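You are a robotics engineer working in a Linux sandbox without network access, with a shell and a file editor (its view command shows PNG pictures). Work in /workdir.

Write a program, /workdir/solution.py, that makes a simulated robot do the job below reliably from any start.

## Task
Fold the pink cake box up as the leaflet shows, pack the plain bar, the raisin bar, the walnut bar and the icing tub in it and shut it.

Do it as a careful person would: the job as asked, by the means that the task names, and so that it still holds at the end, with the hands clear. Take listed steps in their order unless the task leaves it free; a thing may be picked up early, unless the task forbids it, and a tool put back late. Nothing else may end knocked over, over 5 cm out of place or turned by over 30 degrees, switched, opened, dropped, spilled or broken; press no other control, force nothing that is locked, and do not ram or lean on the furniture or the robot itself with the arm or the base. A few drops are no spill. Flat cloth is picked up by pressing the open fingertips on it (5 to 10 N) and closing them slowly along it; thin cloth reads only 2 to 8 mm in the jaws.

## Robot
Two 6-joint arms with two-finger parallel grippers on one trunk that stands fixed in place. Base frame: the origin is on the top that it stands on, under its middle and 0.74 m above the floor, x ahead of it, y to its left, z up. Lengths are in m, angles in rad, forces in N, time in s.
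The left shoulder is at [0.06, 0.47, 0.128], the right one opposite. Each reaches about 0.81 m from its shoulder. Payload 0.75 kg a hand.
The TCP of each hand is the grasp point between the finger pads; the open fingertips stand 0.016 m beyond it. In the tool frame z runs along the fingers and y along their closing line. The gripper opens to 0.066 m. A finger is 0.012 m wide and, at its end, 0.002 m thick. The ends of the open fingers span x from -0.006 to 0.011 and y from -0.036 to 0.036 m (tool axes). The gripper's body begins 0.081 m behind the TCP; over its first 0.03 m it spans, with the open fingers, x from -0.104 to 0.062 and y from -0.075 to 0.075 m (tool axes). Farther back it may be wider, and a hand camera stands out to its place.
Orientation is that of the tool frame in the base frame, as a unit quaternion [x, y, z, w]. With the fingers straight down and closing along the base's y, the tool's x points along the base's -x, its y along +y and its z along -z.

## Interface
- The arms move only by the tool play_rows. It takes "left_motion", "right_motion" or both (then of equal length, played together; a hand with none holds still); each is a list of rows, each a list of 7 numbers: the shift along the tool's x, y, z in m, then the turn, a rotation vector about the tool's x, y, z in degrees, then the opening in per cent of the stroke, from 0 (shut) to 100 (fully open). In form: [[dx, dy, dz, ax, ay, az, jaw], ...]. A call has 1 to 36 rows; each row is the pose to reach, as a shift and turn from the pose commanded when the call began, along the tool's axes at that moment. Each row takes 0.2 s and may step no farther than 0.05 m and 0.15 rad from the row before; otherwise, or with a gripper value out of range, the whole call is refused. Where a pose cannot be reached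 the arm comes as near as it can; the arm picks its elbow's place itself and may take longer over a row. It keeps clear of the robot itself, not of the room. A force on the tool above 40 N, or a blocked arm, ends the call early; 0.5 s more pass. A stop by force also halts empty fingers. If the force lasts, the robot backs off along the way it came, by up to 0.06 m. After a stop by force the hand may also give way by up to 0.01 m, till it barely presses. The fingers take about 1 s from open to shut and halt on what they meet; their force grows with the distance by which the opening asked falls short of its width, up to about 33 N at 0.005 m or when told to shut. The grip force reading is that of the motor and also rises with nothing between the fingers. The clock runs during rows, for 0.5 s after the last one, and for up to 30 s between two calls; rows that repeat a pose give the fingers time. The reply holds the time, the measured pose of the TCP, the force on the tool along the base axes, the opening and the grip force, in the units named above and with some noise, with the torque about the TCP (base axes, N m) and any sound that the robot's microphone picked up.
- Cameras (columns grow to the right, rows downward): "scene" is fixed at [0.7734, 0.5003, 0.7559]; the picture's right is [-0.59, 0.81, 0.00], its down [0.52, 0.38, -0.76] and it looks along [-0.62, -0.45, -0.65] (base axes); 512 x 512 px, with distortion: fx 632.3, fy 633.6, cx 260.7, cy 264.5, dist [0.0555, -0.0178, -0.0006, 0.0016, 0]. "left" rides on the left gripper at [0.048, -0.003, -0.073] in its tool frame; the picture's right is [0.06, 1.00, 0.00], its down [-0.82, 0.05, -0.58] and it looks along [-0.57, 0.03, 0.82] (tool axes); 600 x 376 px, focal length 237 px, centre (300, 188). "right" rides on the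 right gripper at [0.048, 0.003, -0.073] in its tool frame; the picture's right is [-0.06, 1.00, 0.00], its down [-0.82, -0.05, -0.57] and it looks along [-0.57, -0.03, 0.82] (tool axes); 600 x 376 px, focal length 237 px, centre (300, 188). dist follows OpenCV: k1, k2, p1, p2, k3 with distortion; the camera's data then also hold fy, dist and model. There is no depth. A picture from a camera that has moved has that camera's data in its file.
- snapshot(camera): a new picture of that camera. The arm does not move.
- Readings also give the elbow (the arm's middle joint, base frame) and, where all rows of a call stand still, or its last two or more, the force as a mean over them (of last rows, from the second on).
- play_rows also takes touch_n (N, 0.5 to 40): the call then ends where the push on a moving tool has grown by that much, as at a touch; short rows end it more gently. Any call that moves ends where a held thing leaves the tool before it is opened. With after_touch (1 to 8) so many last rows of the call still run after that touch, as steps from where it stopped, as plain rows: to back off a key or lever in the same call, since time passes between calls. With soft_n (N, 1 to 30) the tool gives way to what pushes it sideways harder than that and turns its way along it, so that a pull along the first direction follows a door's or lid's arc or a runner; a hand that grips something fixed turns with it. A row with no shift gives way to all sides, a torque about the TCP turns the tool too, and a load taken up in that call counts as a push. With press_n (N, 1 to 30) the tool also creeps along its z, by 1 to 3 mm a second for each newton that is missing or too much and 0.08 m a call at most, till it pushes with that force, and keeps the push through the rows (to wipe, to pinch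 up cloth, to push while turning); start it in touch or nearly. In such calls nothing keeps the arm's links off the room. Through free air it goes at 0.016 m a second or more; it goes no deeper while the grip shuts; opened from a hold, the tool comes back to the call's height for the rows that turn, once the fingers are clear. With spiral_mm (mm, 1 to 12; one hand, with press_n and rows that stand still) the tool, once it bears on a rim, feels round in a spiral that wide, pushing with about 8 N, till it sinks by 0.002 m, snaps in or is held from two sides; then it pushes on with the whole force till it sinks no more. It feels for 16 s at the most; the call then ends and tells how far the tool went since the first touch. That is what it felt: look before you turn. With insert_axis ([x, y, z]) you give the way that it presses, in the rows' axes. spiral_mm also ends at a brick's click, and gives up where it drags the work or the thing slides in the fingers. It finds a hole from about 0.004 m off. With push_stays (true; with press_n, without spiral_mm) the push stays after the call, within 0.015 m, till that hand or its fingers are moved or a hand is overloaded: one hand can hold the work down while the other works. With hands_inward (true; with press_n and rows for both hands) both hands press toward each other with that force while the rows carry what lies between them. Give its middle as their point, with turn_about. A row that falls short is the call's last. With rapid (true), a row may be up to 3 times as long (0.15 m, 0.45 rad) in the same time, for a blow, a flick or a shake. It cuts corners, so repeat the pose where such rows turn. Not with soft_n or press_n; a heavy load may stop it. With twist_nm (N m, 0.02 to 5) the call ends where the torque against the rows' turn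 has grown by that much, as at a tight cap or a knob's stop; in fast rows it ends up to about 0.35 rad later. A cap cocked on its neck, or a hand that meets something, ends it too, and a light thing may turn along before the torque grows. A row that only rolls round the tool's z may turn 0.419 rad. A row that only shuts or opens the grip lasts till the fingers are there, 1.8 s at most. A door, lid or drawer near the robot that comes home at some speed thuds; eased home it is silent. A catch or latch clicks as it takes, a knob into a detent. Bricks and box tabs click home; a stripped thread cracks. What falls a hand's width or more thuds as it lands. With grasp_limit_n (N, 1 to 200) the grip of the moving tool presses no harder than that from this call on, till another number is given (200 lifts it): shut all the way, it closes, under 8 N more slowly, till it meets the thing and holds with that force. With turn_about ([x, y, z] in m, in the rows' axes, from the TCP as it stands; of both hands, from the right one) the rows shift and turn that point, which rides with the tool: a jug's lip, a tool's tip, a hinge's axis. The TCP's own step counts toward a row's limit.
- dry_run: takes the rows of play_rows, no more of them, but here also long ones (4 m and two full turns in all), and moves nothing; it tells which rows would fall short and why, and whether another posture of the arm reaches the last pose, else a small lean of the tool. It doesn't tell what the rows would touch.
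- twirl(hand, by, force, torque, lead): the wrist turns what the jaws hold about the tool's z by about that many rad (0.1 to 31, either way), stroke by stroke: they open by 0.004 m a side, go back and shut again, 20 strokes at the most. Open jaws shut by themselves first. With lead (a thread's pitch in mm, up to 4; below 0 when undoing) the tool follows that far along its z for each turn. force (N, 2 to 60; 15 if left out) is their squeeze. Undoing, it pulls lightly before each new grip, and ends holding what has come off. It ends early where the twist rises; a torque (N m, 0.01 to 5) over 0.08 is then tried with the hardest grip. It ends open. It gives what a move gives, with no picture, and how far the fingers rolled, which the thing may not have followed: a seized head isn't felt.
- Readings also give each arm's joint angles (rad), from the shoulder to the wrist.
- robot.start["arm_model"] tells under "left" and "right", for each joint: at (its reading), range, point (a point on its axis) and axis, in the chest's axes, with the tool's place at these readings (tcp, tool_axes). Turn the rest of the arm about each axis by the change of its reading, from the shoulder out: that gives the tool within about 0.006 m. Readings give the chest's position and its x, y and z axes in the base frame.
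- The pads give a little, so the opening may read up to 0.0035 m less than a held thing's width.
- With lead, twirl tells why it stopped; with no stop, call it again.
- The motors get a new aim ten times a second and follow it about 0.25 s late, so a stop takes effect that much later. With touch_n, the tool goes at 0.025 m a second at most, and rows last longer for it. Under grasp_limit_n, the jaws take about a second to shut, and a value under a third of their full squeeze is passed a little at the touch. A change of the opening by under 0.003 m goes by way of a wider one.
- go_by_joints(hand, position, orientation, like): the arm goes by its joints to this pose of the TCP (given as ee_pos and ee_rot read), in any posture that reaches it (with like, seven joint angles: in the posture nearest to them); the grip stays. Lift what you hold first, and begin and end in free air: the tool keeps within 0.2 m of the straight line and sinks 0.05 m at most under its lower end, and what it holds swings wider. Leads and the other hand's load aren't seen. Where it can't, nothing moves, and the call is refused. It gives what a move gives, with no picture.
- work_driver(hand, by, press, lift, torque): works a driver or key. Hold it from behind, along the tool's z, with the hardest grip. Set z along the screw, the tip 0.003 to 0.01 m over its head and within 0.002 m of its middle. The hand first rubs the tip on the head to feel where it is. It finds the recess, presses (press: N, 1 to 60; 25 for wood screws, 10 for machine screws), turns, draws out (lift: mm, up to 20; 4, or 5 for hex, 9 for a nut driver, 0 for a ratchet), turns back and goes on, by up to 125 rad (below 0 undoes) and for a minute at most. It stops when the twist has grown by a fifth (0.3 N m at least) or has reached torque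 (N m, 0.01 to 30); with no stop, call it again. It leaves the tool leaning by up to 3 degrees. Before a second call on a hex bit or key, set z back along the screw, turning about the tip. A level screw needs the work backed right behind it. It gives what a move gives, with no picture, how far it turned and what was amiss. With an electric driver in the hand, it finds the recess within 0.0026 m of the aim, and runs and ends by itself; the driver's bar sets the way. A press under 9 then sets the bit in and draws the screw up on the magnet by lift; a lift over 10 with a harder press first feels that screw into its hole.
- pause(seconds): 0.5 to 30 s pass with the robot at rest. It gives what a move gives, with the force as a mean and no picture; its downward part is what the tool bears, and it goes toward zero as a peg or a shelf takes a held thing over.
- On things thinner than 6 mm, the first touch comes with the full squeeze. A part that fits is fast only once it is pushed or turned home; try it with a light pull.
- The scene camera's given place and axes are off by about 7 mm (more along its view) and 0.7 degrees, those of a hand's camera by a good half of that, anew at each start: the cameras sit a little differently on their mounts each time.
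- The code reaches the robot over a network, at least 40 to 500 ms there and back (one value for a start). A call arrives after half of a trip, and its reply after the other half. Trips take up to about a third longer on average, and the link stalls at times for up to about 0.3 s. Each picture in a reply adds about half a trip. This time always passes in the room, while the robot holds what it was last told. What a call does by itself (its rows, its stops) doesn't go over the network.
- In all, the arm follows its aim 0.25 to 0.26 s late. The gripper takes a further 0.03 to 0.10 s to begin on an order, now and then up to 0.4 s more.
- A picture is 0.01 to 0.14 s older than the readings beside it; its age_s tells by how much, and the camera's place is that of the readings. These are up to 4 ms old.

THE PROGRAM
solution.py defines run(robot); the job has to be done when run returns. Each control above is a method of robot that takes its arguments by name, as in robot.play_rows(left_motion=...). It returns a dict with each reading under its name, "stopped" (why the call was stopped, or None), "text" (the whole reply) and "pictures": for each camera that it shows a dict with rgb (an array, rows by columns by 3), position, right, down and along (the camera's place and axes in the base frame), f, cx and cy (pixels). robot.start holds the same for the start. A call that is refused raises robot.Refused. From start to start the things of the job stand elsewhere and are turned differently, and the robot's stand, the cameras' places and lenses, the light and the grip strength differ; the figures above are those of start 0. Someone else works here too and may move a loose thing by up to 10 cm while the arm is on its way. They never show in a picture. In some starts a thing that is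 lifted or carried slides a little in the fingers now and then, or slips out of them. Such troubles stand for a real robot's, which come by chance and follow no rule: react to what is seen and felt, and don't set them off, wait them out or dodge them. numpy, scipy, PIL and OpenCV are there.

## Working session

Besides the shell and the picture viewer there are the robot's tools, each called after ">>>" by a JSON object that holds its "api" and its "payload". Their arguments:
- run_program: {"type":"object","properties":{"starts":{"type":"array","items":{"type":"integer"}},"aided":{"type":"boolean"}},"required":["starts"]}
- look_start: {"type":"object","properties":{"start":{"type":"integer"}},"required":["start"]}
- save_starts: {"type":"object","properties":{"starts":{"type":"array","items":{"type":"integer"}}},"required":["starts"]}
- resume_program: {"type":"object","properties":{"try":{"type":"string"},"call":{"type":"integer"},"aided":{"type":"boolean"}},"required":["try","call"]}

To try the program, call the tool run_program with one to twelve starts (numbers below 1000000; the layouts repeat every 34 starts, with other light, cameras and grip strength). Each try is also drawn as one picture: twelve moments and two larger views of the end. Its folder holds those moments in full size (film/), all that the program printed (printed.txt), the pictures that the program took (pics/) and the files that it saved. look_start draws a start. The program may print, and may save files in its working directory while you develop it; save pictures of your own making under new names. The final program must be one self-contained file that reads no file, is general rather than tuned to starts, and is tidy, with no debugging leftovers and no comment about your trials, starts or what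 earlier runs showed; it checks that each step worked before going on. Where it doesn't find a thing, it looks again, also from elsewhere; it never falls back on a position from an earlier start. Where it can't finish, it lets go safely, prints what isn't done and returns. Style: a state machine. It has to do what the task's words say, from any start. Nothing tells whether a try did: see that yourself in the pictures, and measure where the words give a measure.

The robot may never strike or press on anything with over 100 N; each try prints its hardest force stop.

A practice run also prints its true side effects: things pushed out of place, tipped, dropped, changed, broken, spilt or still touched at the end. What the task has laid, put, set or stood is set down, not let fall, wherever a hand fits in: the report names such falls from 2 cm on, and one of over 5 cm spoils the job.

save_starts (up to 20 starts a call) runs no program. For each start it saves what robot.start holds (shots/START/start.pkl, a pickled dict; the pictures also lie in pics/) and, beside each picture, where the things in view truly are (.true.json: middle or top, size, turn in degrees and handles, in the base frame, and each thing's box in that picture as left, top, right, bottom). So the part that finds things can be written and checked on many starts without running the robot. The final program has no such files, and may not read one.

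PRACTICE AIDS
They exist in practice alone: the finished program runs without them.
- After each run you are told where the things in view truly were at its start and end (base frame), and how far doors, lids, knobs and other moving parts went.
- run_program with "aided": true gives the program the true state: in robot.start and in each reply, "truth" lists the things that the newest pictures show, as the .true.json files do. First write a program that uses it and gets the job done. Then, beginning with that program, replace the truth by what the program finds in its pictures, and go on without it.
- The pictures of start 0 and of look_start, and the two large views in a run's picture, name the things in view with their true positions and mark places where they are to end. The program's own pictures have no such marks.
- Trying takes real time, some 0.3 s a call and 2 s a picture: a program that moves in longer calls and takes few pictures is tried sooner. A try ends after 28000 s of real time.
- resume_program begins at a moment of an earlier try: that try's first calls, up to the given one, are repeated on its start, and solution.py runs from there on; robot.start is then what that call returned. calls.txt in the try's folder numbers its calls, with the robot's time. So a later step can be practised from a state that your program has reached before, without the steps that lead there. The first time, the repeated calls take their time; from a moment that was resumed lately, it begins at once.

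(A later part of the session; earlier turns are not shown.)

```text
truly, at the start (base frame, m): pink cake box middle [0.189, -0.084, 0.001], turned 108.0 degrees; plain bar middle [0.208, 0.3, 0.02], turned 93.0 degrees; pink cake box inside top [0.185, -0.086, 0.002], turned 108.0 degrees; raisin bar middle [0.136, 0.312, 0.02], turned 85.0 degrees; walnut bar middle [0.064, 0.3, 0.02], turned 94.0 degrees; icing tub middle [-0.005, 0.306, 0.021], turned 90.0 degrees; pink cake box left inner wall middle [0.246, -0.261, 0.001], turned to 0.0 degrees (shut 90.0, open 0.0); pink cake box left wall top middle [0.237, -0.232, 0.001], turned to 0.0 degrees (shut 90.0, open 0.0); pink cake box left front ear middle [0.31, -0.172, 0.001], turned to -0.0 degrees (shut 90.0, open 0.0); pink cake box left outer wall middle [0.227, -0.203, 0.001], turned to 0.0 degrees (shut 90.0, open 0.0); small cutting board middle [0.103, 0.305, 0.005], turned 90.0 degrees; pink cake box left back ear middle [0.142, -0.226, 0.001], turned to 0.0 degrees (shut 90.0, open 0.0)
truly, at the end (base frame, m): pink cake box middle [0.309, -0.073, 0.001], turned 90.0 degrees; plain bar middle [0.208, 0.3, 0.02], turned 93.0 degrees; pink cake box inside top [0.305, -0.073, 0.002], turned 90.0 degrees; raisin bar middle [0.136, 0.312, 0.02], turned 85.0 degrees; walnut bar middle [0.064, 0.3, 0.02], turned 94.0 degrees; icing tub middle [-0.005, 0.306, 0.021], turned 90.0 degrees; pink cake box left lid wing middle [0.196, -0.182, 0.1], turned to 0.9 degrees (shut 90.0, open 0.0); pink cake box left wall top middle [0.309, -0.204, 0.048], turned to 57.6 degrees (shut 90.0, open 0.0); pink cake box left inner wall middle [0.309, -0.178, 0.064], turned to 41.3 degrees (shut 90.0, open 0.0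); pink cake box left outer wall middle [0.309, -0.187, 0.023], turned to 51.3 degrees (shut 90.0, open 0.0); small cutting board middle [0.103, 0.305, 0.005], turned 90.0 degrees; pink cake box left back ear middle [0.272, -0.165, 0.031], turned to 92.7 degrees (shut 90.0, open 0.0); pink cake box left front ear middle [0.344, -0.167, 0.028], turned to 87.6 degrees (shut 90.0, open 0.0); pink cake box tuck flap middle [0.134, -0.073, 0.155], turned to -0.0 degrees (shut 90.0, open 0.0); pink cake box lid middle [0.197, -0.073, 0.098], turned to -41.3 degrees (shut 90.0, open 0.0); pink cake box right inner wall middle [0.309, 0.113, 0.001], turned to 0.1 degrees (shut 90.0, open 0.0)
truly, parts that move: pink cake box left inner wall turns from 90 (shut) to 0 (open) degrees: 0 at the start, -0.1 to 77.1 on the way, 41.3 at the end; pink cake box left wall top turns from 90 (shut) to 0 (open) degrees: 0 at the start, 0 to 101.9 on the way, 57.6 at the end; pink cake box left front ear turns from 90 (shut) to 0 (open) degrees: -0 at the start, -38.8 to 154.6 on the way, 87.6 at the end; pink cake box left outer wall turns from 90 (shut) to 0 (open) degrees: 0 at the start, -4.5 to 90.5 on the way, 51.3 at the end; pink cake box left back ear turns from 90 (shut) to 0 (open) degrees: 0 at the start, -37.8 to 158.8 on the way, 92.7 at the end; pink cake box left lid wing turns from 90 (shut) to 0 (open) degrees: 0 at the start, -2.3 to 4.4 on the way, 0.9 at the end; pink cake box back wall turns from 90 (shut) to 0 (open) degrees: -0 at the start, -1.2 to 156 on the way, 83.5 at the end; pink cake box front wall turns from 90 (shut) to 0 (open) degrees: 0 at the start, -0.9 to 152.5 on the way, 89.2 at the end
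FAILED Failed('could not roll the right wall') side walls {'line the box up for the back wall': 2, 'fold the back wall': 2, 'line the box up for the side walls': 2, 'roll the right wall': 4, 'stand the walls up': 2} real 1983s

start 8: the program ran to its end; ended at 1221 s after 647 calls; force stops 0; side effects: none; picture: runs/044_start8/film.png
truly, at the start (base frame, m): pink cake box middle [0.171, -0.114, 0.001], turned 82.0 degrees; plain bar middle [0.224, 0.305, 0.02], turned 108.0 degrees; pink cake box inside top [0.167, -0.114, 0.002], turned 82.0 degrees; raisin bar middle [0.151, 0.297, 0.02], turned 100.0 degrees; walnut bar middle [0.085, 0.266, 0.02], turned 109.0 degrees; icing tub middle [0.017, 0.252, 0.021], turned 105.0 degrees; pink cake box right front ear middle [0.275, -0.008, 0.001], turned to -0.0 degrees (shut 90.0, open 0.0); pink cake box right outer wall middle [0.189, 0.009, 0.001], turned to 0.0 degrees (shut 90.0, open 0.0); pink cake box right wall top middle [0.193, 0.039, 0.001], turned to 0.0 degrees (shut 90.0, open 0.0); pink cake box right inner wall middle [0.197, 0.069, 0.001], turned to 0.0 degrees (shut 90.0, open 0.0); pink cake box front wall middle [0.259, -0.127, 0.001], turned to 0.0 degrees (shut 90.0, open 0.0); pink cake box right back ear middle [0.101, 0.018, 0.001], turned to 0.0 degrees (shut 90.0, open 0.0); pink cake box back wall middle [0.082, -0.101, 0.001], turned to -0.0 degrees (shut 90.0, open 0.0); pink cake box left front ear middle [0.241, -0.246, 0.001], turned to -0.0 degrees (shut 90.0, open 0.0); pink cake box left outer wall middle [0.153, -0.237, 0.001], turned to 0.0 degrees (shut 90.0, open 0.0); pink cake box right lid wing middle [0.008, 0.019, 0.001], turned to 0.0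 degrees (shut 90.0, open 0.0)
truly, at the end (base frame, m): pink cake box middle [0.272, -0.102, 0.001], turned 90.0 degrees; plain bar middle [0.224, 0.305, 0.02], turned 108.0 degrees; pink cake box inside top [0.268, -0.102, 0.002], turned 90.0 degrees; raisin bar middle [0.151, 0.297, 0.02], turned 100.0 degrees; walnut bar middle [0.085, 0.266, 0.02], turned 109.0 degrees; icing tub middle [0.017, 0.252, 0.021], turned 105.0 degrees; pink cake box left lid wing middle [0.161, -0.211, 0.1], turned to 8.3 degrees (shut 90.0, open 0.0); pink cake box left wall top middle [0.272, -0.196, 0.059], turned to 74.1 degrees (shut 90.0, open 0.0); pink cake box left outer wall middle [0.272, -0.198, 0.03], turned to 89.5 degrees (shut 90.0, open 0.0); pink cake box left front ear middle [0.306, -0.196, 0.028], turned to 89.5 degrees (shut 90.0, open 0.0); pink cake box left inner wall middle [0.272, -0.192, 0.031], turned to 101.7 degrees (shut 90.0, open 0.0); pink cake box left back ear middle [0.236, -0.196, 0.03], turned to 89.5 degrees (shut 90.0, open 0.0); small cutting board middle [0.121, 0.281, 0.005], turned 105.0 degrees; pink cake box lid middle [0.16, -0.102, 0.096], turned to -45.8 degrees (shut 90.0, open 0.0); pink cake box tuck flap middle [0.095, -0.102, 0.151], turned to -0.0 degrees (shut 90.0, open 0.0); pink cake box front wall middle [0.333, -0.102, 0.029], turned to 89.2 degrees (shut 90.0, open 0.0)
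truly, parts that move: pink cake box right front ear turns from 90 (shut) to 0 (open) degrees: -0 at the start, -67.7 to 152.1 on the way, 87 at the end; pink cake box right outer wall turns from 90 (shut) to 0 (open) degrees: 0 at the start, -0.2 to 90.4 on the way, 50.5 at the end; pink cake box right wall top turns from 90 (shut) to 0 (open) degrees: 0 at the start, 0 to 101.4 on the way, 56.7 at the end; pink cake box right inner wall turns from 90 (shut) to 0 (open) degrees: 0 at the start, -0.4 to 71.7 on the way, 37.3 at the end; pink cake box front wall turns from 90 (shut) to 0 (open) degrees: 0 at the start, -0.9 to 160 on the way, 89.2 at the end; pink cake box right back ear turns from 90 (shut) to 0 (open) degrees: 0 at the start, -33.1 to 149.3 on the way, 89.4 at the end; pink cake box back wall turns from 90 (shut) to 0 (open) degrees: -0 at the start, -1.3 to 156.5 on the way, 85.7 at the end; pink cake box left front ear turns from 90 (shut) to 0 (open) degrees: -0 at the start, -67.7 to 156.6 on the way, 89.5 at the end
FAILED Failed('could not roll the left wall') side walls {'line the box up for the back wall': 2, 'fold the right ears': 3, 'line the box up for the ears': 3, 'line the box up for the side walls': 2, 'roll the right wall': 4, 'roll the left wall': 4} real 2429s

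start 10: the program ran to its end; ended at 936 s after 417 calls; force stops 0; side effects: none; picture: runs/044_start10/film.png
truly, at the start (base frame, m): pink cake box middle [0.156, -0.143, 0.001], turned 97.0 degrees; plain bar middle [0.21, 0.226, 0.02], turned 71.0 degrees; pink cake box inside top [0.152, -0.144, 0.002], turned 97.0 degrees; raisin bar middle [0.148, 0.264, 0.02], turned 63.0 degrees; walnut bar middle [0.076, 0.28, 0.02], turned 72.0 degrees; icing tub middle [0.014, 0.31, 0.021], turned 68.0 degrees; pink cake box left front ear middle [0.257, -0.252, 0.001], turned to -0.0 degrees (shut 90.0, open 0.0); pink cake box left inner wall middle [0.177, -0.327, 0.001], turned to 0.0 degrees (shut 90.0, open 0.0); pink cake box left wall top middle [0.174, -0.297, 0.001], turned to 0.0 degrees (shut 90.0, open 0.0); pink cake box left outer wall middle [0.17, -0.267, 0.001], turned to 0.0 degrees (shut 90.0, open 0.0); pink cake box left back ear middle [0.082, -0.273, 0.001], turned to 0.0 degrees (shut 90.0, open 0.0); pink cake box front wall middle [0.244, -0.133, 0.001], turned to 0.0 degrees (shut 90.0, open 0.0); small cutting board middle [0.114, 0.27, 0.005], turned 68.0 degrees
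truly, at the end (base frame, m): pink cake box middle [0.272, -0.094, 0.001], turned 94.0 degrees; plain bar middle [0.21, 0.226, 0.02], turned 71.0 degrees; pink cake box inside top [0.268, -0.095, 0.002], turned 94.0 degrees; raisin bar middle [0.148, 0.264, 0.02], turned 63.0 degrees; walnut bar middle [0.076, 0.28, 0.02], turned 72.0 degrees; icing tub middle [0.014, 0.31, 0.021], turned 68.0 degrees; pink cake box left inner wall middle [0.284, -0.279, 0.002], turned to 0.2 degrees (shut 90.0, open 0.0); pink cake box left wall top middle [0.282, -0.249, 0.001], turned to 0.6 degrees (shut 90.0, open 0.0); pink cake box left back ear middle [0.224, -0.189, 0.039], turned to 93.8 degrees (shut 90.0, open 0.0); pink cake box left lid wing middle [0.125, -0.213, 0.062], turned to 7.2 degrees (shut 90.0, open 0.0); pink cake box left front ear middle [0.311, -0.185, 0.028], turned to 90.1 degrees (shut 90.0, open 0.0); pink cake box left outer wall middle [0.28, -0.218, 0.001], turned to 0.1 degrees (shut 90.0, open 0.0); small cutting board middle [0.114, 0.27, 0.005], turned 68.0 degrees; pink cake box front wall middle [0.332, -0.09, 0.029], turned to 91.0 degrees (shut 90.0, open 0.0); pink cake box lid middle [0.119, -0.105, 0.059], turned to -44.3 degrees (shut 90.0, open 0.0); pink cake box back wall middle [0.194, -0.1, 0.024], turned to 55.0 degrees (shut 90.0, open 0.0)
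truly, parts that move: pink cake box left front ear turns from 90 (shut) to 0 (open) degrees: -0 at the start, -70.3 to 157.8 on the way, 90.1 at the end; pink cake box left inner wall turns from 90 (shut) to 0 (open) degrees: 0 at the start, 0 to 0.3 on the way, 0.2 at the end; pink cake box left wall top turns from 90 (shut) to 0 (open) degrees: 0 at the start, 0 to 4.7 on the way, 0.6 at the end; pink cake box left outer wall turns from 90 (shut) to 0 (open) degrees: 0 at the start, -6.5 to 0.2 on the way, 0.1 at the end; pink cake box left back ear turns from 90 (shut) to 0 (open) degrees: 0 at the start, -35.7 to 172 on the way, 93.8 at the end; pink cake box front wall turns from 90 (shut) to 0 (open) degrees: 0 at the start, -0.7 to 160.7 on the way, 91 at the end; pink cake box back wall turns from 90 (shut) to 0 (open) degrees: -0 at the start, -1.1 to 155.7 on the way, 55 at the end; pink cake box right front ear turns from 90 (shut) to 0 (open) degrees: -0 at the start, -70.3 to 150.9 on the way, 86.5 at the end
FAILED Failed('could not stand the walls up') side walls {'line the box up for the back wall': 2, 'fold the right ears': 3, 'line the box up for the ears': 2, 'stand the walls up': 4} real 1737s

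start 14: the program ran to its end; ended at 567 s after 203 calls; force stops 7, the hardest at 42 N; side effects: none; picture: runs/044_start14/film.png
truly, at the start (base frame, m): pink cake box middle [0.195, -0.048, 0.001], turned 84.0 degrees; plain bar middle [0.266, 0.288, 0.02], turned 89.0 degrees; pink cake box inside top [0.191, -0.048, 0.002], turned 84.0 degrees; raisin bar middle [0.195, 0.304, 0.02], turned 81.0 degrees; walnut bar middle [0.122, 0.297, 0.02], turned 90.0 degrees; icing tub middle [0.054, 0.306, 0.021], turned 86.0 degrees; small cutting board middle [0.162, 0.299, 0.005], turned 86.0 degrees; pink cake box right inner wall middle [0.214, 0.137, 0.001], turned to 0.0 degrees (shut 90.0, open 0.0); pink cake box left front ear middle [0.271, -0.177, 0.001], turned to -0.0 degrees (shut 90.0, open 0.0); pink cake box left inner wall middle [0.176, -0.233, 0.001], turned to 0.0 degrees (shut 90.0, open 0.0); pink cake box right wall top middle [0.211, 0.106, 0.001], turned to 0.0 degrees (shut 90.0, open 0.0); pink cake box right front ear middle [0.295, 0.063, 0.001], turned to -0.0 degrees (shut 90.0, open 0.0); pink cake box left wall top middle [0.18, -0.203, 0.001], turned to 0.0 degrees (shut 90.0, open 0.0); pink cake box right outer wall middle [0.208, 0.076, 0.001], turned to 0.0 degrees (shut 90.0, open 0.0); pink cake box left outer wall middle [0.183, -0.172, 0.001], turned to 0.0 degrees (shut 90.0, open 0.0); pink cake box right back ear middle [0.12, 0.081, 0.001], turned to 0.0 degrees (shut 90.0, open 0.0)
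truly, at the end (base frame, m): pink cake box middle [0.327, -0.068, 0.001], turned 136.0 degrees; plain bar middle [0.266, 0.288, 0.02], turned 89.0 degrees; pink cake box inside top [0.325, -0.071, 0.002], turned 136.0 degrees; raisin bar middle [0.195, 0.304, 0.02], turned 81.0 degrees; walnut bar middle [0.122, 0.297, 0.02], turned 90.0 degrees; icing tub middle [0.054, 0.306, 0.021], turned 86.0 degrees; pink cake box left lid wing middle [0.311, -0.241, 0.086], turned to 6.1 degrees (shut 90.0, open 0.0); pink cake box tuck flap middle [0.181, -0.218, 0.123], turned to -0.0 degrees (shut 90.0, open 0.0); pink cake box lid middle [0.234, -0.164, 0.083], turned to -40.4 degrees (shut 90.0, open 0.0); small cutting board middle [0.162, 0.299, 0.005], turned 86.0 degrees; pink cake box left back ear middle [0.354, -0.209, 0.022], turned to -26.6 degrees (shut 90.0, open 0.0); pink cake box back wall middle [0.277, -0.119, 0.028], turned to 68.5 degrees (shut 90.0, open 0.0); pink cake box right lid wing middle [0.154, -0.089, 0.085], turned to 0.2 degrees (shut 90.0, open 0.0); pink cake box left outer wall middle [0.409, -0.148, -0.021], turned to -48.0 degrees (shut 90.0, open 0.0)
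truly, parts that move: pink cake box right inner wall turns from 90 (shut) to 0 (open) degrees: 0 at the start, 0 to 0.1 on the way, -0 at the end; pink cake box left front ear turns from 90 (shut) to 0 (open) degrees: -0 at the start, -0 to -0 on the way, -0 at the end; pink cake box left inner wall turns from 90 (shut) to 0 (open) degrees: 0 at the start, -1.4 to 0 on the way, -1.1 at the end; pink cake box right wall top turns from 90 (shut) to 0 (open) degrees: 0 at the start, 0 to 1 on the way, 1 at the end; pink cake box right front ear turns from 90 (shut) to 0 (open) degrees: -0 at the start, -0 to 2.2 on the way, 0.3 at the end; pink cake box left wall top turns from 90 (shut) to 0 (open) degrees: 0 at the start, -2.1 to 0.6 on the way, -1.4 at the end; pink cake box right outer wall turns from 90 (shut) to 0 (open) degrees: 0 at the start, -0.8 to 1.2 on the way, 0 at the end; pink cake box left outer wall turns from 90 (shut) to 0 (open) degrees: 0 at the start, -77.7 to 0.7 on the way, -48 at the end
FAILED Failed('could not line the box up for the back wall') back wall {'line the box up for the back wall': 7} real 1007s

start 17: the program ran to its end; ended at 717 s after 339 calls; force stops 0; side effects: none; picture: runs/044_start17/film.png
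truly, at the start (base frame, m): pink cake box middle [0.176, -0.056, 0.001], turned 64.0 degrees; plain bar middle [0.217, 0.297, 0.02], turned 93.0 degrees; pink cake box inside top [0.173, -0.054, 0.002], turned 64.0 degrees; raisin bar middle [0.145, 0.308, 0.02], turned 85.0 degrees; walnut bar middle [0.073, 0.296, 0.02], turned 94.0 degrees; icing tub middle [0.004, 0.301, 0.021], turned 90.0 degrees; pink cake box left front ear middle [0.202, -0.203, 0.001], turned to -0.0 degrees (shut 90.0, open 0.0); small cutting board middle [0.112, 0.301, 0.005], turned 90.0 degrees; pink cake box left inner wall middle [0.094, -0.222, 0.001], turned to 0.0 degrees (shut 90.0, open 0.0); pink cake box left wall top middle [0.107, -0.195, 0.001], turned to 0.0 degrees (shut 90.0, open 0.0); pink cake box front wall middle [0.256, -0.096, 0.001], turned to 0.0 degrees (shut 90.0, open 0.0); pink cake box right inner wall middle [0.259, 0.11, 0.001], turned to 0.0 degrees (shut 90.0, open 0.0)
truly, at the end (base frame, m): pink cake box middle [0.325, -0.099, 0.001], turned 96.0 degrees; pink cake box inside top [0.321, -0.1, 0.002], turned 96.0 degrees; raisin bar middle [0.145, 0.308, 0.02], turned 85.0 degrees; walnut bar middle [0.073, 0.296, 0.02], turned 94.0 degrees; icing tub middle [0.004, 0.301, 0.021], turned 90.0 degrees; pink cake box left inner wall middle [0.344, -0.284, 0.002], turned to -0.1 degrees (shut 90.0, open 0.0); pink cake box left lid wing middle [0.177, -0.224, 0.053], turned to 6.8 degrees (shut 90.0, open 0.0); pink cake box left back ear middle [0.277, -0.201, 0.039], turned to 84.8 degrees (shut 90.0, open 0.0); pink cake box left wall top middle [0.341, -0.254, 0.001], turned to 0.3 degrees (shut 90.0, open 0.0); pink cake box left outer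 wall middle [0.338, -0.223, 0.001], turned to 0.4 degrees (shut 90.0, open 0.0); pink cake box left front ear middle [0.368, -0.19, 0.028], turned to 87.9 degrees (shut 90.0, open 0.0); small cutting board middle [0.112, 0.301, 0.005], turned 90.0 degrees; pink cake box lid middle [0.167, -0.116, 0.05], turned to -42.9 degrees (shut 90.0, open 0.0); pink cake box back wall middle [0.245, -0.108, 0.023], turned to 48.7 degrees (shut 90.0, open 0.0); pink cake box front wall middle [0.385, -0.093, 0.029], turned to 90.1 degrees (shut 90.0, open 0.0); pink cake box tuck flap middle [0.083, -0.125, 0.058], turned to -0.0 degrees (shut 90.0, open 0.0)
truly, parts that move: pink cake box left front ear turns from 90 (shut) to 0 (open) degrees: -0 at the start, -32 to 154.5 on the way, 87.9 at the end; pink cake box left inner wall turns from 90 (shut) to 0 (open) degrees: 0 at the start, -0.1 to 0 on the way, -0.1 at the end; pink cake box left wall top turns from 90 (shut) to 0 (open) degrees: 0 at the start, 0 to 0.9 on the way, 0.3 at the end; pink cake box front wall turns from 90 (shut) to 0 (open) degrees: 0 at the start, -0.7 to 151.1 on the way, 90.1 at the end; pink cake box right inner wall turns from 90 (shut) to 0 (open) degrees: 0 at the start, 0 to 0.6 on the way, 0.3 at the end; pink cake box left outer wall turns from 90 (shut) to 0 (open) degrees: 0 at the start, -0.7 to 0.4 on the way, 0.4 at the end; pink cake box left back ear turns from 90 (shut) to 0 (open) degrees: 0 at the start, -38.3 to 148.5 on the way, 84.8 at the end; pink cake box back wall turns from 90 (shut) to 0 (open) degrees: -0 at the start, -1 to 156.3 on the way, 48.7 at the end
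FAILED Failed('could not stand the walls up') side walls {'line the box up for the back wall': 2, 'stand the walls up': 4} real 1463s

start 20: the program ran to its end; ended at 464 s after 206 calls; force stops 7, the hardest at 41 N; side effects: none; picture: runs/044_start20/film.png
truly, at the start (base frame, m): pink cake box middle [0.198, -0.093, 0.001], turned 124.0 degrees; plain bar middle [0.284, 0.305, 0.02], turned 100.0 degrees; pink cake box inside top [0.195, -0.096, 0.002], turned 124.0 degrees; raisin bar middle [0.211, 0.308, 0.02], turned 92.0 degrees; walnut bar middle [0.141, 0.287, 0.02], turned 101.0 degrees; icing tub middle [0.072, 0.284, 0.021], turned 97.0 degrees; pink cake box front wall middle [0.272, -0.044, 0.001], turned to 0.0 degrees (shut 90.0, open 0.0); pink cake box right front ear middle [0.204, 0.056, 0.001], turned to -0.0 degrees (shut 90.0, open 0.0); pink cake box right outer wall middle [0.128, 0.01, 0.001], turned to 0.0 degrees (shut 90.0, open 0.0); pink cake box left front ear middle [0.338, -0.144, 0.001], turned to -0.0 degrees (shut 90.0, open 0.0); pink cake box right wall top middle [0.111, 0.035, 0.001], turned to 0.0 degrees (shut 90.0, open 0.0); pink cake box right inner wall middle [0.094, 0.061, 0.001], turned to 0.0 degrees (shut 90.0, open 0.0); pink cake box left outer wall middle [0.268, -0.197, 0.001], turned to 0.0 degrees (shut 90.0, open 0.0); pink cake box back wall middle [0.124, -0.143, 0.001], turned to -0.0 degrees (shut 90.0, open 0.0); pink cake box left wall top middle [0.285, -0.222, 0.001], turned to 0.0 degrees (shut 90.0, open 0.0); pink cake box right back ear middle [0.058, -0.043, 0.001], turned to 0.0 degrees (shut 90.0, open 0.0)
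truly, at the end (base frame, m): pink cake box middle [0.325, -0.066, 0.001], turned 137.0 degrees; plain bar middle [0.284, 0.305, 0.02], turned 100.0 degrees; pink cake box inside top [0.322, -0.069, 0.002], turned 137.0 degrees; raisin bar middle [0.211, 0.308, 0.02], turned 92.0 degrees; walnut bar middle [0.141, 0.287, 0.02], turned 101.0 degrees; icing tub middle [0.072, 0.284, 0.021], turned 97.0 degrees; pink cake box left lid wing middle [0.312, -0.24, 0.084], turned to -0.9 degrees (shut 90.0, open 0.0); pink cake box tuck flap middle [0.183, -0.219, 0.126], turned to 0.0 degrees (shut 90.0, open 0.0); pink cake box lid middle [0.233, -0.164, 0.084], turned to -38.7 degrees (shut 90.0, open 0.0); small cutting board middle [0.179, 0.297, 0.005], turned 97.0 degrees; pink cake box left back ear middle [0.354, -0.207, 0.021], turned to -27.7 degrees (shut 90.0, open 0.0); pink cake box back wall middle [0.276, -0.118, 0.028], turned to 67.7 degrees (shut 90.0, open 0.0); pink cake box right lid wing middle [0.153, -0.091, 0.086], turned to 0.2 degrees (shut 90.0, open 0.0); pink cake box left outer wall middle [0.409, -0.145, -0.02], turned to -44.7 degrees (shut 90.0, open 0.0)
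truly, parts that move: pink cake box front wall turns from 90 (shut) to 0 (open) degrees: 0 at the start, -3.5 to 2.1 on the way, 0.2 at the end; pink cake box right front ear turns from 90 (shut) to 0 (open) degrees: -0 at the start, -0 to 3.1 on the way, 0.3 at the end; pink cake box right outer wall turns from 90 (shut) to 0 (open) degrees: 0 at the start, -1.7 to 1.9 on the way, -1.1 at the end; pink cake box left front ear turns from 90 (shut) to 0 (open) degrees: -0 at the start, -0.1 to -0 on the way, -0.1 at the end; pink cake box right wall top turns from 90 (shut) to 0 (open) degrees: 0 at the start, 0 to 1.1 on the way, 0.8 at the end; pink cake box right inner wall turns from 90 (shut) to 0 (open) degrees: 0 at the start, 0 to 0.5 on the way, 0.1 at the end; pink cake box left outer wall turns from 90 (shut) to 0 (open) degrees: 0 at the start, -73.9 to 0.7 on the way, -44.7 at the end; pink cake box back wall turns from 90 (shut) to 0 (open) degrees: -0 at the start, -2.5 to 154.9 on the way, 67.7 at the end
FAILED Failed('could not line the box up for the back wall') back wall {'line the box up for the back wall': 7} real 854s

start 23: the program ran to its end; ended at 200 s after 92 calls; force stops 1, the hardest at 40 N; side effects: cake box on the floor; picture: runs/044_start23/film.png
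truly, at the start (base frame, m): pink cake box middle [0.247, -0.073, 0.001], turned 104.0 degrees; plain bar middle [0.248, 0.256, 0.02], turned 82.0 degrees; pink cake box inside top [0.243, -0.074, 0.002], turned 104.0 degrees; raisin bar middle [0.179, 0.281, 0.02], turned 74.0 degrees; walnut bar middle [0.106, 0.283, 0.02], turned 83.0 degrees; icing tub middle [0.04, 0.301, 0.021], turned 79.0 degrees; pink cake box right front ear middle [0.303, 0.065, 0.001], turned to -0.0 degrees (shut 90.0, open 0.0); pink cake box front wall middle [0.333, -0.051, 0.001], turned to 0.0 degrees (shut 90.0, open 0.0); pink cake box right outer wall middle [0.216, 0.048, 0.001], turned to 0.0 degrees (shut 90.0, open 0.0); pink cake box right wall top middle [0.209, 0.078, 0.001], turned to 0.0 degrees (shut 90.0, open 0.0); pink cake box right inner wall middle [0.202, 0.107, 0.001], turned to 0.0 degrees (shut 90.0, open 0.0); pink cake box right back ear middle [0.132, 0.023, 0.001], turned to 0.0 degrees (shut 90.0, open 0.0); pink cake box back wall middle [0.16, -0.095, 0.001], turned to -0.0 degrees (shut 90.0, open 0.0); pink cake box left front ear middle [0.361, -0.169, 0.001], turned to -0.0 degrees (shut 90.0, open 0.0); pink cake box left outer wall middle [0.277, -0.194, 0.001], turned to 0.0 degrees (shut 90.0, open 0.0); pink cake box left wall top middle [0.284, -0.224, 0.001], turned to 0.0 degrees (shut 90.0, open 0.0)
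truly, at the end (base frame, m): pink cake box middle [0.61, 0.134, -0.713], turned 49.0 degrees; plain bar middle [0.248, 0.256, 0.02], turned 82.0 degrees; pink cake box inside top [0.613, 0.131, -0.713], turned 49.0 degrees; raisin bar middle [0.179, 0.281, 0.02], turned 74.0 degrees; walnut bar middle [0.106, 0.283, 0.02], turned 83.0 degrees; icing tub middle [0.04, 0.301, 0.021], turned 79.0 degrees; small cutting board middle [0.146, 0.281, 0.005], turned 79.0 degrees
truly, parts that move: pink cake box right front ear turns from 90 (shut) to 0 (open) degrees: -0 at the start, -0 to 2.4 on the way, 1 at the end; pink cake box front wall turns from 90 (shut) to 0 (open) degrees: 0 at the start, -1.2 to 1.8 on the way, 1 at the end; pink cake box right outer wall turns from 90 (shut) to 0 (open) degrees: 0 at the start, 0 to 2.1 on the way, 0 at the end; pink cake box right wall top turns from 90 (shut) to 0 (open) degrees: 0 at the start, 0 to 0.4 on the way, 0.4 at the end; pink cake box right inner wall turns from 90 (shut) to 0 (open) degrees: 0 at the start, 0 to 0 on the way, -0 at the end; pink cake box right back ear turns from 90 (shut) to 0 (open) degrees: 0 at the start, -15.3 to 0 on the way, -15.3 at the end; pink cake box back wall turns from 90 (shut) to 0 (open) degrees: -0 at the start, -1.2 to 153.3 on the way, 86.6 at the end; pink cake box left front ear turns from 90 (shut) to 0 (open) degrees: -0 at the start, -0 to -0 on the way, 0 at the end
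FAILED Failed('dev budget or box fell') back wall {} real 414s

start 26: the program ran to its end; ended at 1066 s after 510 calls; force stops 3, the hardest at 48 N; side effects: none; picture: runs/044_start26/film.png
truly, at the start (base frame, m): pink cake box middle [0.246, -0.083, 0.001], turned 82.0 degrees; plain bar middle [0.284, 0.3, 0.02], turned 91.0 degrees; pink cake box inside top [0.242, -0.082, 0.002], turned 82.0 degrees; raisin bar middle [0.212, 0.315, 0.02], turned 83.0 degrees; walnut bar middle [0.14, 0.305, 0.02], turned 92.0 degrees; icing tub middle [0.071, 0.312, 0.021], turned 88.0 degrees; small cutting board middle [0.179, 0.309, 0.005], turned 88.0 degrees; pink cake box left inner wall middle [0.221, -0.267, 0.001], turned to 0.0 degrees (shut 90.0, open 0.0); pink cake box left front ear middle [0.317, -0.214, 0.001], turned to -0.0 degrees (shut 90.0, open 0.0); pink cake box left wall top middle [0.225, -0.237, 0.001], turned to 0.0 degrees (shut 90.0, open 0.0); pink cake box left outer wall middle [0.23, -0.206, 0.001], turned to 0.0 degrees (shut 90.0, open 0.0); pink cake box right inner wall middle [0.271, 0.101, 0.001], turned to 0.0 degrees (shut 90.0, open 0.0); pink cake box right wall top middle [0.267, 0.071, 0.001], turned to 0.0 degrees (shut 90.0, open 0.0); pink cake box right outer wall middle [0.263, 0.041, 0.001], turned to 0.0 degrees (shut 90.0, open 0.0); pink cake box left back ear middle [0.143, -0.191, 0.001], turned to 0.0 degrees (shut 90.0, open 0.0); pink cake box right back ear middle [0.175, 0.048, 0.001], turned to 0.0 degrees (shut 90.0, open 0.0)
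truly, at the end (base frame, m): pink cake box middle [0.33, -0.116, 0.001], turned 91.0 degrees; plain bar middle [0.284, 0.3, 0.02], turned 91.0 degrees; pink cake box inside top [0.326, -0.117, 0.002], turned 91.0 degrees; raisin bar middle [0.212, 0.315, 0.02], turned 83.0 degrees; walnut bar middle [0.14, 0.305, 0.02], turned 92.0 degrees; icing tub middle [0.071, 0.312, 0.021], turned 88.0 degrees; pink cake box left inner wall middle [0.334, -0.262, 0.056], turned to 71.9 degrees (shut 90.0, open 0.0); pink cake box left lid wing middle [0.21, -0.229, 0.09], turned to 0.6 degrees (shut 90.0, open 0.0); pink cake box left wall top middle [0.334, -0.265, 0.028], turned to 1.7 degrees (shut 90.0, open 0.0); pink cake box left back ear middle [0.293, -0.219, 0.032], turned to 72.8 degrees (shut 90.0, open 0.0); small cutting board middle [0.179, 0.309, 0.005], turned 88.0 degrees; pink cake box left outer wall middle [0.333, -0.238, 0.014], turned to 26.6 degrees (shut 90.0, open 0.0); pink cake box left front ear middle [0.369, -0.21, 0.031], turned to 87.6 degrees (shut 90.0, open 0.0); pink cake box tuck flap middle [0.137, -0.122, 0.134], turned to -0.0 degrees (shut 90.0, open 0.0); pink cake box lid middle [0.209, -0.12, 0.089], turned to -48.6 degrees (shut 90.0, open 0.0); pink cake box back wall middle [0.264, -0.118, 0.029], turned to 80.6 degrees (shut 90.0, open 0.0)
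truly, parts that move: pink cake box left inner wall turns from 90 (shut) to 0 (open) degrees: 0 at the start, 0 to 123.7 on the way, 71.9 at the end; pink cake box left front ear turns from 90 (shut) to 0 (open) degrees: -0 at the start, -57.7 to 158.5 on the way, 87.6 at the end; pink cake box left wall top turns from 90 (shut) to 0 (open) degrees: 0 at the start, -22.2 to 40.5 on the way, 1.7 at the end; pink cake box left outer wall turns from 90 (shut) to 0 (open) degrees: 0 at the start, -0.1 to 93.8 on the way, 26.6 at the end; pink cake box right inner wall turns from 90 (shut) to 0 (open) degrees: 0 at the start, 0 to 1 on the way, 0.6 at the end; pink cake box right wall top turns from 90 (shut) to 0 (open) degrees: 0 at the start, 0 to 1 on the way, 0.6 at the end; pink cake box right outer wall turns from 90 (shut) to 0 (open) degrees: 0 at the start, 0 to 35.9 on the way, 12.3 at the end; pink cake box left back ear turns from 90 (shut) to 0 (open) degrees: 0 at the start, -36.3 to 126 on the way, 72.8 at the end
FAILED Failed('could not roll the right wall') side walls {'fold the right ears': 2, 'line the box up for the ears': 2, 'stand the walls up': 4, 'roll the right wall': 4} real 2002s

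start 31: the program ran to its end; ended at 973 s after 468 calls; force stops 2, the hardest at 40 N; side effects: none; picture: runs/044_start31/film.png
truly, at the start (base frame, m): pink cake box middle [0.224, -0.109, 0.001], turned 77.0 degrees; plain bar middle [0.222, 0.269, 0.02], turned 83.0 degrees; pink cake box inside top [0.221, -0.108, 0.002], turned 77.0 degrees; raisin bar middle [0.154, 0.294, 0.02], turned 75.0 degrees; walnut bar middle [0.081, 0.294, 0.02], turned 84.0 degrees; icing tub middle [0.014, 0.311, 0.021], turned 80.0 degrees; pink cake box left front ear middle [0.283, -0.246, 0.001], turned to -0.0 degrees (shut 90.0, open 0.0); pink cake box left inner wall middle [0.183, -0.29, 0.001], turned to 0.0 degrees (shut 90.0, open 0.0); pink cake box left wall top middle [0.19, -0.261, 0.001], turned to 0.0 degrees (shut 90.0, open 0.0); pink cake box left outer wall middle [0.197, -0.231, 0.001], turned to 0.0 degrees (shut 90.0, open 0.0); small cutting board middle [0.12, 0.292, 0.005], turned 80.0 degrees; pink cake box front wall middle [0.311, -0.129, 0.001], turned to 0.0 degrees (shut 90.0, open 0.0); pink cake box left back ear middle [0.112, -0.207, 0.001], turned to 0.0 degrees (shut 90.0, open 0.0)
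truly, at the end (base frame, m): pink cake box middle [0.321, -0.102, 0.001], turned 88.0 degrees; plain bar middle [0.222, 0.269, 0.02], turned 83.0 degrees; pink cake box inside top [0.317, -0.102, 0.002], turned 88.0 degrees; raisin bar middle [0.154, 0.294, 0.02], turned 75.0 degrees; walnut bar middle [0.081, 0.294, 0.02], turned 84.0 degrees; icing tub middle [0.014, 0.311, 0.021], turned 80.0 degrees; pink cake box left lid wing middle [0.198, -0.206, 0.093], turned to 0.9 degrees (shut 90.0, open 0.0); pink cake box left wall top middle [0.316, -0.234, 0.048], turned to 42.1 degrees (shut 90.0, open 0.0); pink cake box left inner wall middle [0.317, -0.208, 0.061], turned to 63.9 degrees (shut 90.0, open 0.0); pink cake box left outer wall middle [0.316, -0.216, 0.023], turned to 50.6 degrees (shut 90.0, open 0.0); pink cake box left back ear middle [0.28, -0.195, 0.031], turned to 87.6 degrees (shut 90.0, open 0.0); pink cake box left front ear middle [0.353, -0.197, 0.03], turned to 88.1 degrees (shut 90.0, open 0.0); small cutting board middle [0.12, 0.292, 0.005], turned 80.0 degrees; pink cake box lid middle [0.204, -0.097, 0.092], turned to -48.7 degrees (shut 90.0, open 0.0); pink cake box tuck flap middle [0.134, -0.094, 0.14], turned to -0.0 degrees (shut 90.0, open 0.0); pink cake box back wall middle [0.257, -0.099, 0.029], turned to 83.2 degrees (shut 90.0, open 0.0)
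truly, parts that move: pink cake box left front ear turns from 90 (shut) to 0 (open) degrees: -0 at the start, -48 to 152.6 on the way, 88.1 at the end; pink cake box left inner wall turns from 90 (shut) to 0 (open) degrees: 0 at the start, 0 to 109.6 on the way, 63.9 at the end; pink cake box left wall top turns from 90 (shut) to 0 (open) degrees: 0 at the start, 0 to 75.6 on the way, 42.1 at the end; pink cake box left outer wall turns from 90 (shut) to 0 (open) degrees: 0 at the start, -0.1 to 92.1 on the way, 50.6 at the end; pink cake box front wall turns from 90 (shut) to 0 (open) degrees: 0 at the start, -1.3 to 154.7 on the way, 85.4 at the end; pink cake box left back ear turns from 90 (shut) to 0 (open) degrees: 0 at the start, -34.9 to 172 on the way, 87.6 at the end; pink cake box back wall turns from 90 (shut) to 0 (open) degrees: -0 at the start, -1.7 to 155.7 on the way, 83.2 at the end; pink cake box left lid wing turns from 90 (shut) to 0 (open) degrees: 0 at the start, 0 to 8 on the way, 0.9 at the end
FAILED Failed('could not roll the right wall') side walls {'line the box up for the back wall': 3, 'fold the back wall': 4, 'roll the right wall': 4} real 1821s
```

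```bash
cd /workdir
for s in 0 14 20 23; do echo "--- $s"; grep -vE "^Trace|^  File|^    [a-z~]|^MARK|^survey" runs/044_start$s/out.txt | cut -c1-140 | awk '/seesaw/{f=1} f' | head -24; done
```

```text
--- 0
[63]   seesaw box[301. -96.  24.] tilt10 z10 
[63]     l tip[100.2 -72.3  -6. ] F[-0.4 -0.8  2.3] w0
[75]   held box[299. -88.  21.] be-=10 wing-=9 back=12
[75]     r tip[-107.2  -82.3   27.1] F[ 2.  -1.6 -2.1] w60
[75]     l tip[ 26.  -16.    5.6] F[ 1.7  1.9 19.8] w0
[77]   gripped box[297. -84.  12.] wing-=10 back=80 lid=-4
[77]     r tip[-85.9 -69.1  82.1] F[0.1 0.4 0.1] w1
[77]     l tip[ 24.2 -16.3   5.2] F[ 0.1  1.5 19.1] w0
  STOP[78] stopped in row 18 (right hand): the force on the tool passed its limit at 40 N (the readings are from after th
Trying to fold the back wall: stopped in row 18 (right hand): the force on the tool passed its limit at 40 N (the readings are from after th
== fold the back wall 1 t=209 [89]  box[331. -52.  51.] tilt1 z1 be-=-16 wing-=3 back=68 lid=-34 be+=-16
  STOP[98] stopped in row 6 (right hand): the force on the tool passed its limit at 43 N (the readings are from after the
Trying to line the box up for the back wall: stopped in row 6 (right hand): the force on the tool passed its limit at 43 N (the readings are
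== line the box up for the back wall 2 t=253 [107]  box[329. -65.  47.] out-=-42 be-=-23 back=67 lid=-40 be+=-12
  STOP[117] stopped in row 6 (right hand): the force on the tool passed its limit at 40 N (the readings are from after the
Trying to line the box up for the back wall: stopped in row 6 (right hand): the force on the tool passed its limit at 40 N (the readings are
== line the box up for the back wall 3 t=298 [126]  box[328. -71.  45.] out-=-43 be-=-24 back=67 lid=-39 be+=-12
  STOP[136] stopped in row 6 (right hand): the force on the tool passed its limit at 40 N (the readings are from after the
Trying to line the box up for the back wall: stopped in row 6 (right hand): the force on the tool passed its limit at 40 N (the readings are
== line the box up for the back wall 4 t=341 [145]  box[330. -67.  44.] out-=-44 be-=-25 back=67 lid=-39 be+=-12
  STOP[153] stopped in row 6 (right hand): the force on the tool passed its limit at 40 N (the readings are from after the
Trying to line the box up for the back wall: stopped in row 6 (right hand): the force on the tool passed its limit at 40 N (the readings are
== line the box up for the back wall 5 t=383 [162]  box[328. -71.  45.] out-=-45 be-=-26 back=67 lid=-39 be+=-12
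  STOP[169] stopped in row 6 (right hand): the force on the tool passed its limit at 40 N (the readings are from after the
--- 14
[62]   seesaw box[299. -96.  23.] tilt19 z20 
[62]     l tip[100.7 -71.9 -13.6] F[-0.1 -0.2  1.6] w0
[77]   held box[299. -85.  17.] be-=6 back=8 wing-=5
[77]     r tip[-107.1  -89.6   26.8] F[ 1.9 -1.1 -1.1] w60
[77]     l tip[ 22.5 -17.3   6.4] F[ 0.9  4.6 19.8] w0
[79]   gripped box[301. -80.   7.] back=78 wing-=10 lid=-2
[79]     r tip[-83.7 -70.1  82. ] F[1.8 0.7 0. ] w1
[79]     l tip[ 23.7 -17.6   6.7] F[ 1.5  2.9 20.5] w0
  STOP[80] stopped in row 18 (right hand): the force on the tool passed its limit at 40 N (the readings are from after th
Trying to fold the back wall: stopped in row 18 (right hand): the force on the tool passed its limit at 40 N (the readings are from after th
== fold the back wall 1 t=253 [91]  box[339. -53.  42.] tilt1 z1 be+=-15 be-=-14 back=69 wing-=6 lid=-36
  STOP[102] stopped in row 5 (right hand): the force on the tool passed its limit at 40 N (the readings are from after the
Trying to line the box up for the back wall: stopped in row 5 (right hand): the force on the tool passed its limit at 40 N (the readings are
== line the box up for the back wall 2 t=310 [111]  box[327. -64.  46.] out-=-43 be+=-12 be-=-25 back=69 wing-=6 lid=-39
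  STOP[121] stopped in row 5 (right hand): the force on the tool passed its limit at 40 N (the readings are from after the
Trying to line the box up for the back wall: stopped in row 5 (right hand): the force on the tool passed its limit at 40 N (the readings are
== line the box up for the back wall 3 t=362 [130]  box[328. -68.  45.] out-=-45 be+=-12 be-=-25 back=69 wing-=6 lid=-40
  STOP[141] stopped in row 5 (right hand): the force on the tool passed its limit at 42 N (the readings are from after the
Trying to line the box up for the back wall: stopped in row 5 (right hand): the force on the tool passed its limit at 42 N (the readings are
== line the box up for the back wall 4 t=416 [150]  box[328. -70.  45.] out-=-46 be+=-12 be-=-26 back=68 wing-=6 lid=-40
  STOP[158] stopped in row 5 (right hand): the force on the tool passed its limit at 41 N (the readings are from after the
Trying to line the box up for the back wall: stopped in row 5 (right hand): the force on the tool passed its limit at 41 N (the readings are
== line the box up for the back wall 5 t=464 [167]  box[327. -66.  46.] out-=-47 be+=-12 be-=-26 back=69 wing-=6 lid=-40
  STOP[176] stopped in row 5 (right hand): the force on the tool passed its limit at 40 N (the readings are from after the
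--- 20
[62]   seesaw box[300. -97.  23.] tilt18 z19 
[62]     l tip[101.  -69.  -16.3] F[ 0.5 -0.1  2.5] w0
[76]   held box[293. -91.  20.] back=12 be-=12 wing-=9
[76]     r tip[-105.7  -83.    26.7] F[ 1.  -0.6 -2.6] w60
[76]     l tip[ 28.9 -15.5   5.8] F[ 1.7  1.5 19.6] w0
[78]   gripped box[291. -87.  12.] back=79 wing-=8 lid=-3
[78]     r tip[-86.8 -69.5  82.2] F[ 0.9 -0.7  0.2] w1
[78]     l tip[ 26.3 -15.6   5.3] F[ 1.3  1.1 19.5] w0
  STOP[79] stopped in row 18 (right hand): the force on the tool passed its limit at 40 N (the readings are from after th
Trying to fold the back wall: stopped in row 18 (right hand): the force on the tool passed its limit at 40 N (the readings are from after th
== fold the back wall 1 t=202 [90]  box[329. -52.  53.] tilt1 z1 back=69 be+=-19 be-=-18 lid=-33
  STOP[103] stopped in row 5 (right hand): the force on the tool passed its limit at 40 N (the readings are from after the
Trying to line the box up for the back wall: stopped in row 5 (right hand): the force on the tool passed its limit at 40 N (the readings are
== line the box up for the back wall 2 t=250 [112]  box[323. -62.  48.] tilt1 z1 out-=-40 back=64 be+=-14 be-=-23 lid=-43
  STOP[119] stopped in row 5 (right hand): the force on the tool passed its limit at 40 N (the readings are from after the
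Trying to line the box up for the back wall: stopped in row 5 (right hand): the force on the tool passed its limit at 40 N (the readings are
== line the box up for the back wall 3 t=290 [128]  box[328. -68.  45.] tilt1 z1 out-=-43 back=67 be+=-15 be-=-24 lid=-40
  STOP[139] stopped in row 6 (right hand): the force on the tool passed its limit at 40 N (the readings are from after the
Trying to line the box up for the back wall: stopped in row 6 (right hand): the force on the tool passed its limit at 40 N (the readings are
== line the box up for the back wall 4 t=334 [148]  box[321. -71.  49.] tilt1 z1 out-=-43 back=68 be+=-15 be-=-26 lid=-39
  STOP[158] stopped in row 6 (right hand): the force on the tool passed its limit at 41 N (the readings are from after the
Trying to line the box up for the back wall: stopped in row 6 (right hand): the force on the tool passed its limit at 41 N (the readings are
== line the box up for the back wall 5 t=377 [167]  box[326. -69.  46.] tilt1 z1 out-=-45 back=68 be+=-15 be-=-27 lid=-39
  STOP[179] stopped in row 7 (right hand): the force on the tool passed its limit at 40 N (the readings are from after the
--- 23
[66]   seesaw box[303. -95.  23.] tilt14 z14 
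[66]     l tip[103.2 -72.8 -10.8] F[ 1.2 -2.1  1.2] w0
[78]   held box[299. -90.  21.] back=13 be-=14 wing-=8
[78]     r tip[-106.9  -78.4   27.2] F[-0.7 -1.  -1.3] w60
[78]     l tip[ 28.4 -15.4   6.2] F[ 0.4  1.9 20.1] w0
[80]   gripped box[298. -86.  13.] back=78 wing-=9 lid=-2
[80]     r tip[-87.5 -69.3  81.7] F[ 1.6 -0.8  0.6] w1
[80]     l tip[ 27.6 -15.8   6.7] F[ 0.   1.5 19.6] w0
  STOP[81] stopped in row 18 (right hand): the force on the tool passed its limit at 40 N (the readings are from after th
Trying to fold the back wall: stopped in row 18 (right hand): the force on the tool passed its limit at 40 N (the readings are from after th
  SOUND[86] heard thud
== fold the back wall 1 t=200 [92]  box[610. 134. -41.] tilt166 z-713 
                 ~~~~~~~~~~~~~~~~~~~~~~~^^
                                                            ^^^^^^^^^^^^^^^^^^^^^^^^^^^^^^^^^^^^^^
lib.Failed: dev budget or box fell
```

```bash
cd /workdir; for s in 2 3 5 8 10 17 26 31; do echo "--- $s"; awk '/seesaw/{f=1} /== fold the back wall 1/{print; exit} f' runs/044_start$s/out.txt | grep -vE " l tip|seesaw|held" | cut -c1-110 | tail -n +2; done
```

```text
--- 2
[80]   gripped box[292. -80.  13.] back=80 wing-=9 lid=-3
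[80]     r tip[-87.2 -67.3  79.7] F[1.9 0.3 1.5] w2
[81]   deeper box[295. -79.  15.] be-=-28 back=153 wing-=9 lid=-81
[81]     r tip[-19.1 -74.3  40.5] F[-15.7 -11.5  25.9] w4
[82]   overbent box[296. -78.  16.] be-=-28 back=153 wing-=8 lid=-80
[82]     r tip[-17.7 -73.7  40.5] F[-11.6 -11.5  23.8] w4
== fold the back wall 1 t=226 [92]  box[296. -79.  16.] be-=-14 back=82 lid=-38 be+=-22
--- 3
[105]   gripped box[292. -86.  14.] back=80 wing-=8 lid=-3
[105]     r tip[-87.7 -69.7  79.3] F[ 0.2  0.2 -0.1] w1
[106]   deeper box[296. -84.  18.] be-=-36 back=155 wing-=4 lid=-79
[106]     r tip[-16.7 -77.2  46.2] F[-18.  -11.5  33. ] w2
[107]   overbent box[296. -83.  19.] be-=-36 back=156 wing-=3 lid=-78
[107]     r tip[-14.8 -76.5  45.9] F[-13.3 -11.3  32. ] w2
== fold the back wall 1 t=279 [117]  box[296. -83.  19.] be+=-29 be-=-19 back=84 lid=-39
--- 5
[79]   gripped box[292. -82.  10.] tilt10 z11 be-=11 back=69 front=10
[79]     r tip[-83.4 -76.   76.7] F[ 3.3 -4.3 -1.8] w1
[80]   deeper box[311. -72.  12.] tilt1 z3 top-=6 out-=-4 be-=6 back=136 lid=-64
[80]     r tip[-12.7 -84.5  43.6] F[-14.8 -15.   27.6] w5
[81]   overbent box[312. -72.  12.] top-=3 wing-=4 back=139 lid=-69
[81]     r tip[-10.4 -84.9  38.8] F[-11.1 -12.9  19.8] w6
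== fold the back wall 1 t=250 [91]  box[311. -74.  12.] be-=6 back=72 lid=-32
--- 8
[99]   gripped box[250. -86.  21.] back=74 wing-=6
[99]     r tip[-85.9 -69.9  82.1] F[ 2.2 -0.6 -1. ] w1
[100]   deeper box[250. -86.  21.] back=156 be-=-41 wing-=6 lid=-81
[100]     r tip[-16.9 -72.2  49.5] F[-14.6  -9.6  31.7] w2
[101]   overbent box[251. -85.  22.] back=156 be-=-41 wing-=6 lid=-80
[101]     r tip[-15.  -71.6  49.6] F[-12.1  -7.7  31.3] w2
== fold the back wall 1 t=259 [111]  box[250. -86.  22.] be+=-31 back=84 be-=-22 wing-=7 lid=-41
--- 10
[100]   gripped box[251. -90.  22.] back=72 lid=4 wing-=8
[100]     r tip[-85.5 -70.7  80.9] F[2.1 0.8 0.5] w1
[101]   deeper box[251. -90.  22.] be-=-36 back=155 lid=-80 wing-=7
[101]     r tip[-15.8 -73.   49.6] F[-16.   -9.3  34.4] w2
[102]   overbent box[251. -89.  23.] be-=-35 back=156 lid=-79 wing-=7
[102]     r tip[-14.1 -72.9  48.7] F[-10.   -7.9  32.8] w1
== fold the back wall 1 t=282 [112]  box[251. -90.  23.] be-=-18 back=84 be+=-29 lid=-40 wing-=7
--- 17
[104]   gripped box[ 306. -102.   25.] back=70 wing-=6 lid=5
[104]     r tip[-86.4 -69.8  81.4] F[ 2.8 -0.4 -0.4] w1
[105]   deeper box[ 306. -102.   25.] be-=-38 back=156 wing-=6 lid=-76
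[105]     r tip[-12.5 -69.1  51.7] F[-7.6 -1.2 29. ] w1
[106]   overbent box[ 306. -102.   25.] be-=-38 back=156 wing-=6 lid=-76
== fold the back wall 1 t=276 [116]  box[ 306. -102.   25.] be-=-20 back=84 wing-=6 be+=-30 lid=-38
--- 26
[83]   gripped box[294. -94.  10.] back=86 wing-=8 lid=-9
[83]     r tip[-82.8 -70.   81.8] F[1.4 0.9 0.8] w2
[84]   deeper box[303. -89.  17.] be-=-33 back=154 wing-=3 lid=-84
[84]     r tip[-10.1 -77.   48.6] F[-11.2  -9.2  26.1] w4
[85]   overbent box[304. -89.  18.] be-=-36 back=155 wing-=2 lid=-85
[85]     r tip[ -7.9 -77.1  47.9] F[-9.5 -8.3 26.3] w3
== fold the back wall 1 t=237 [95]  box[303. -89.  18.] be-=-19 be+=-28 back=82 lid=-42
--- 31
Trying to fold the back wall: stopped in row 4 (right hand): the force on the tool passed its limit at 40 N (t
== fold the back wall 1 t=222 [99]  box[296. -96.  23.] 
```

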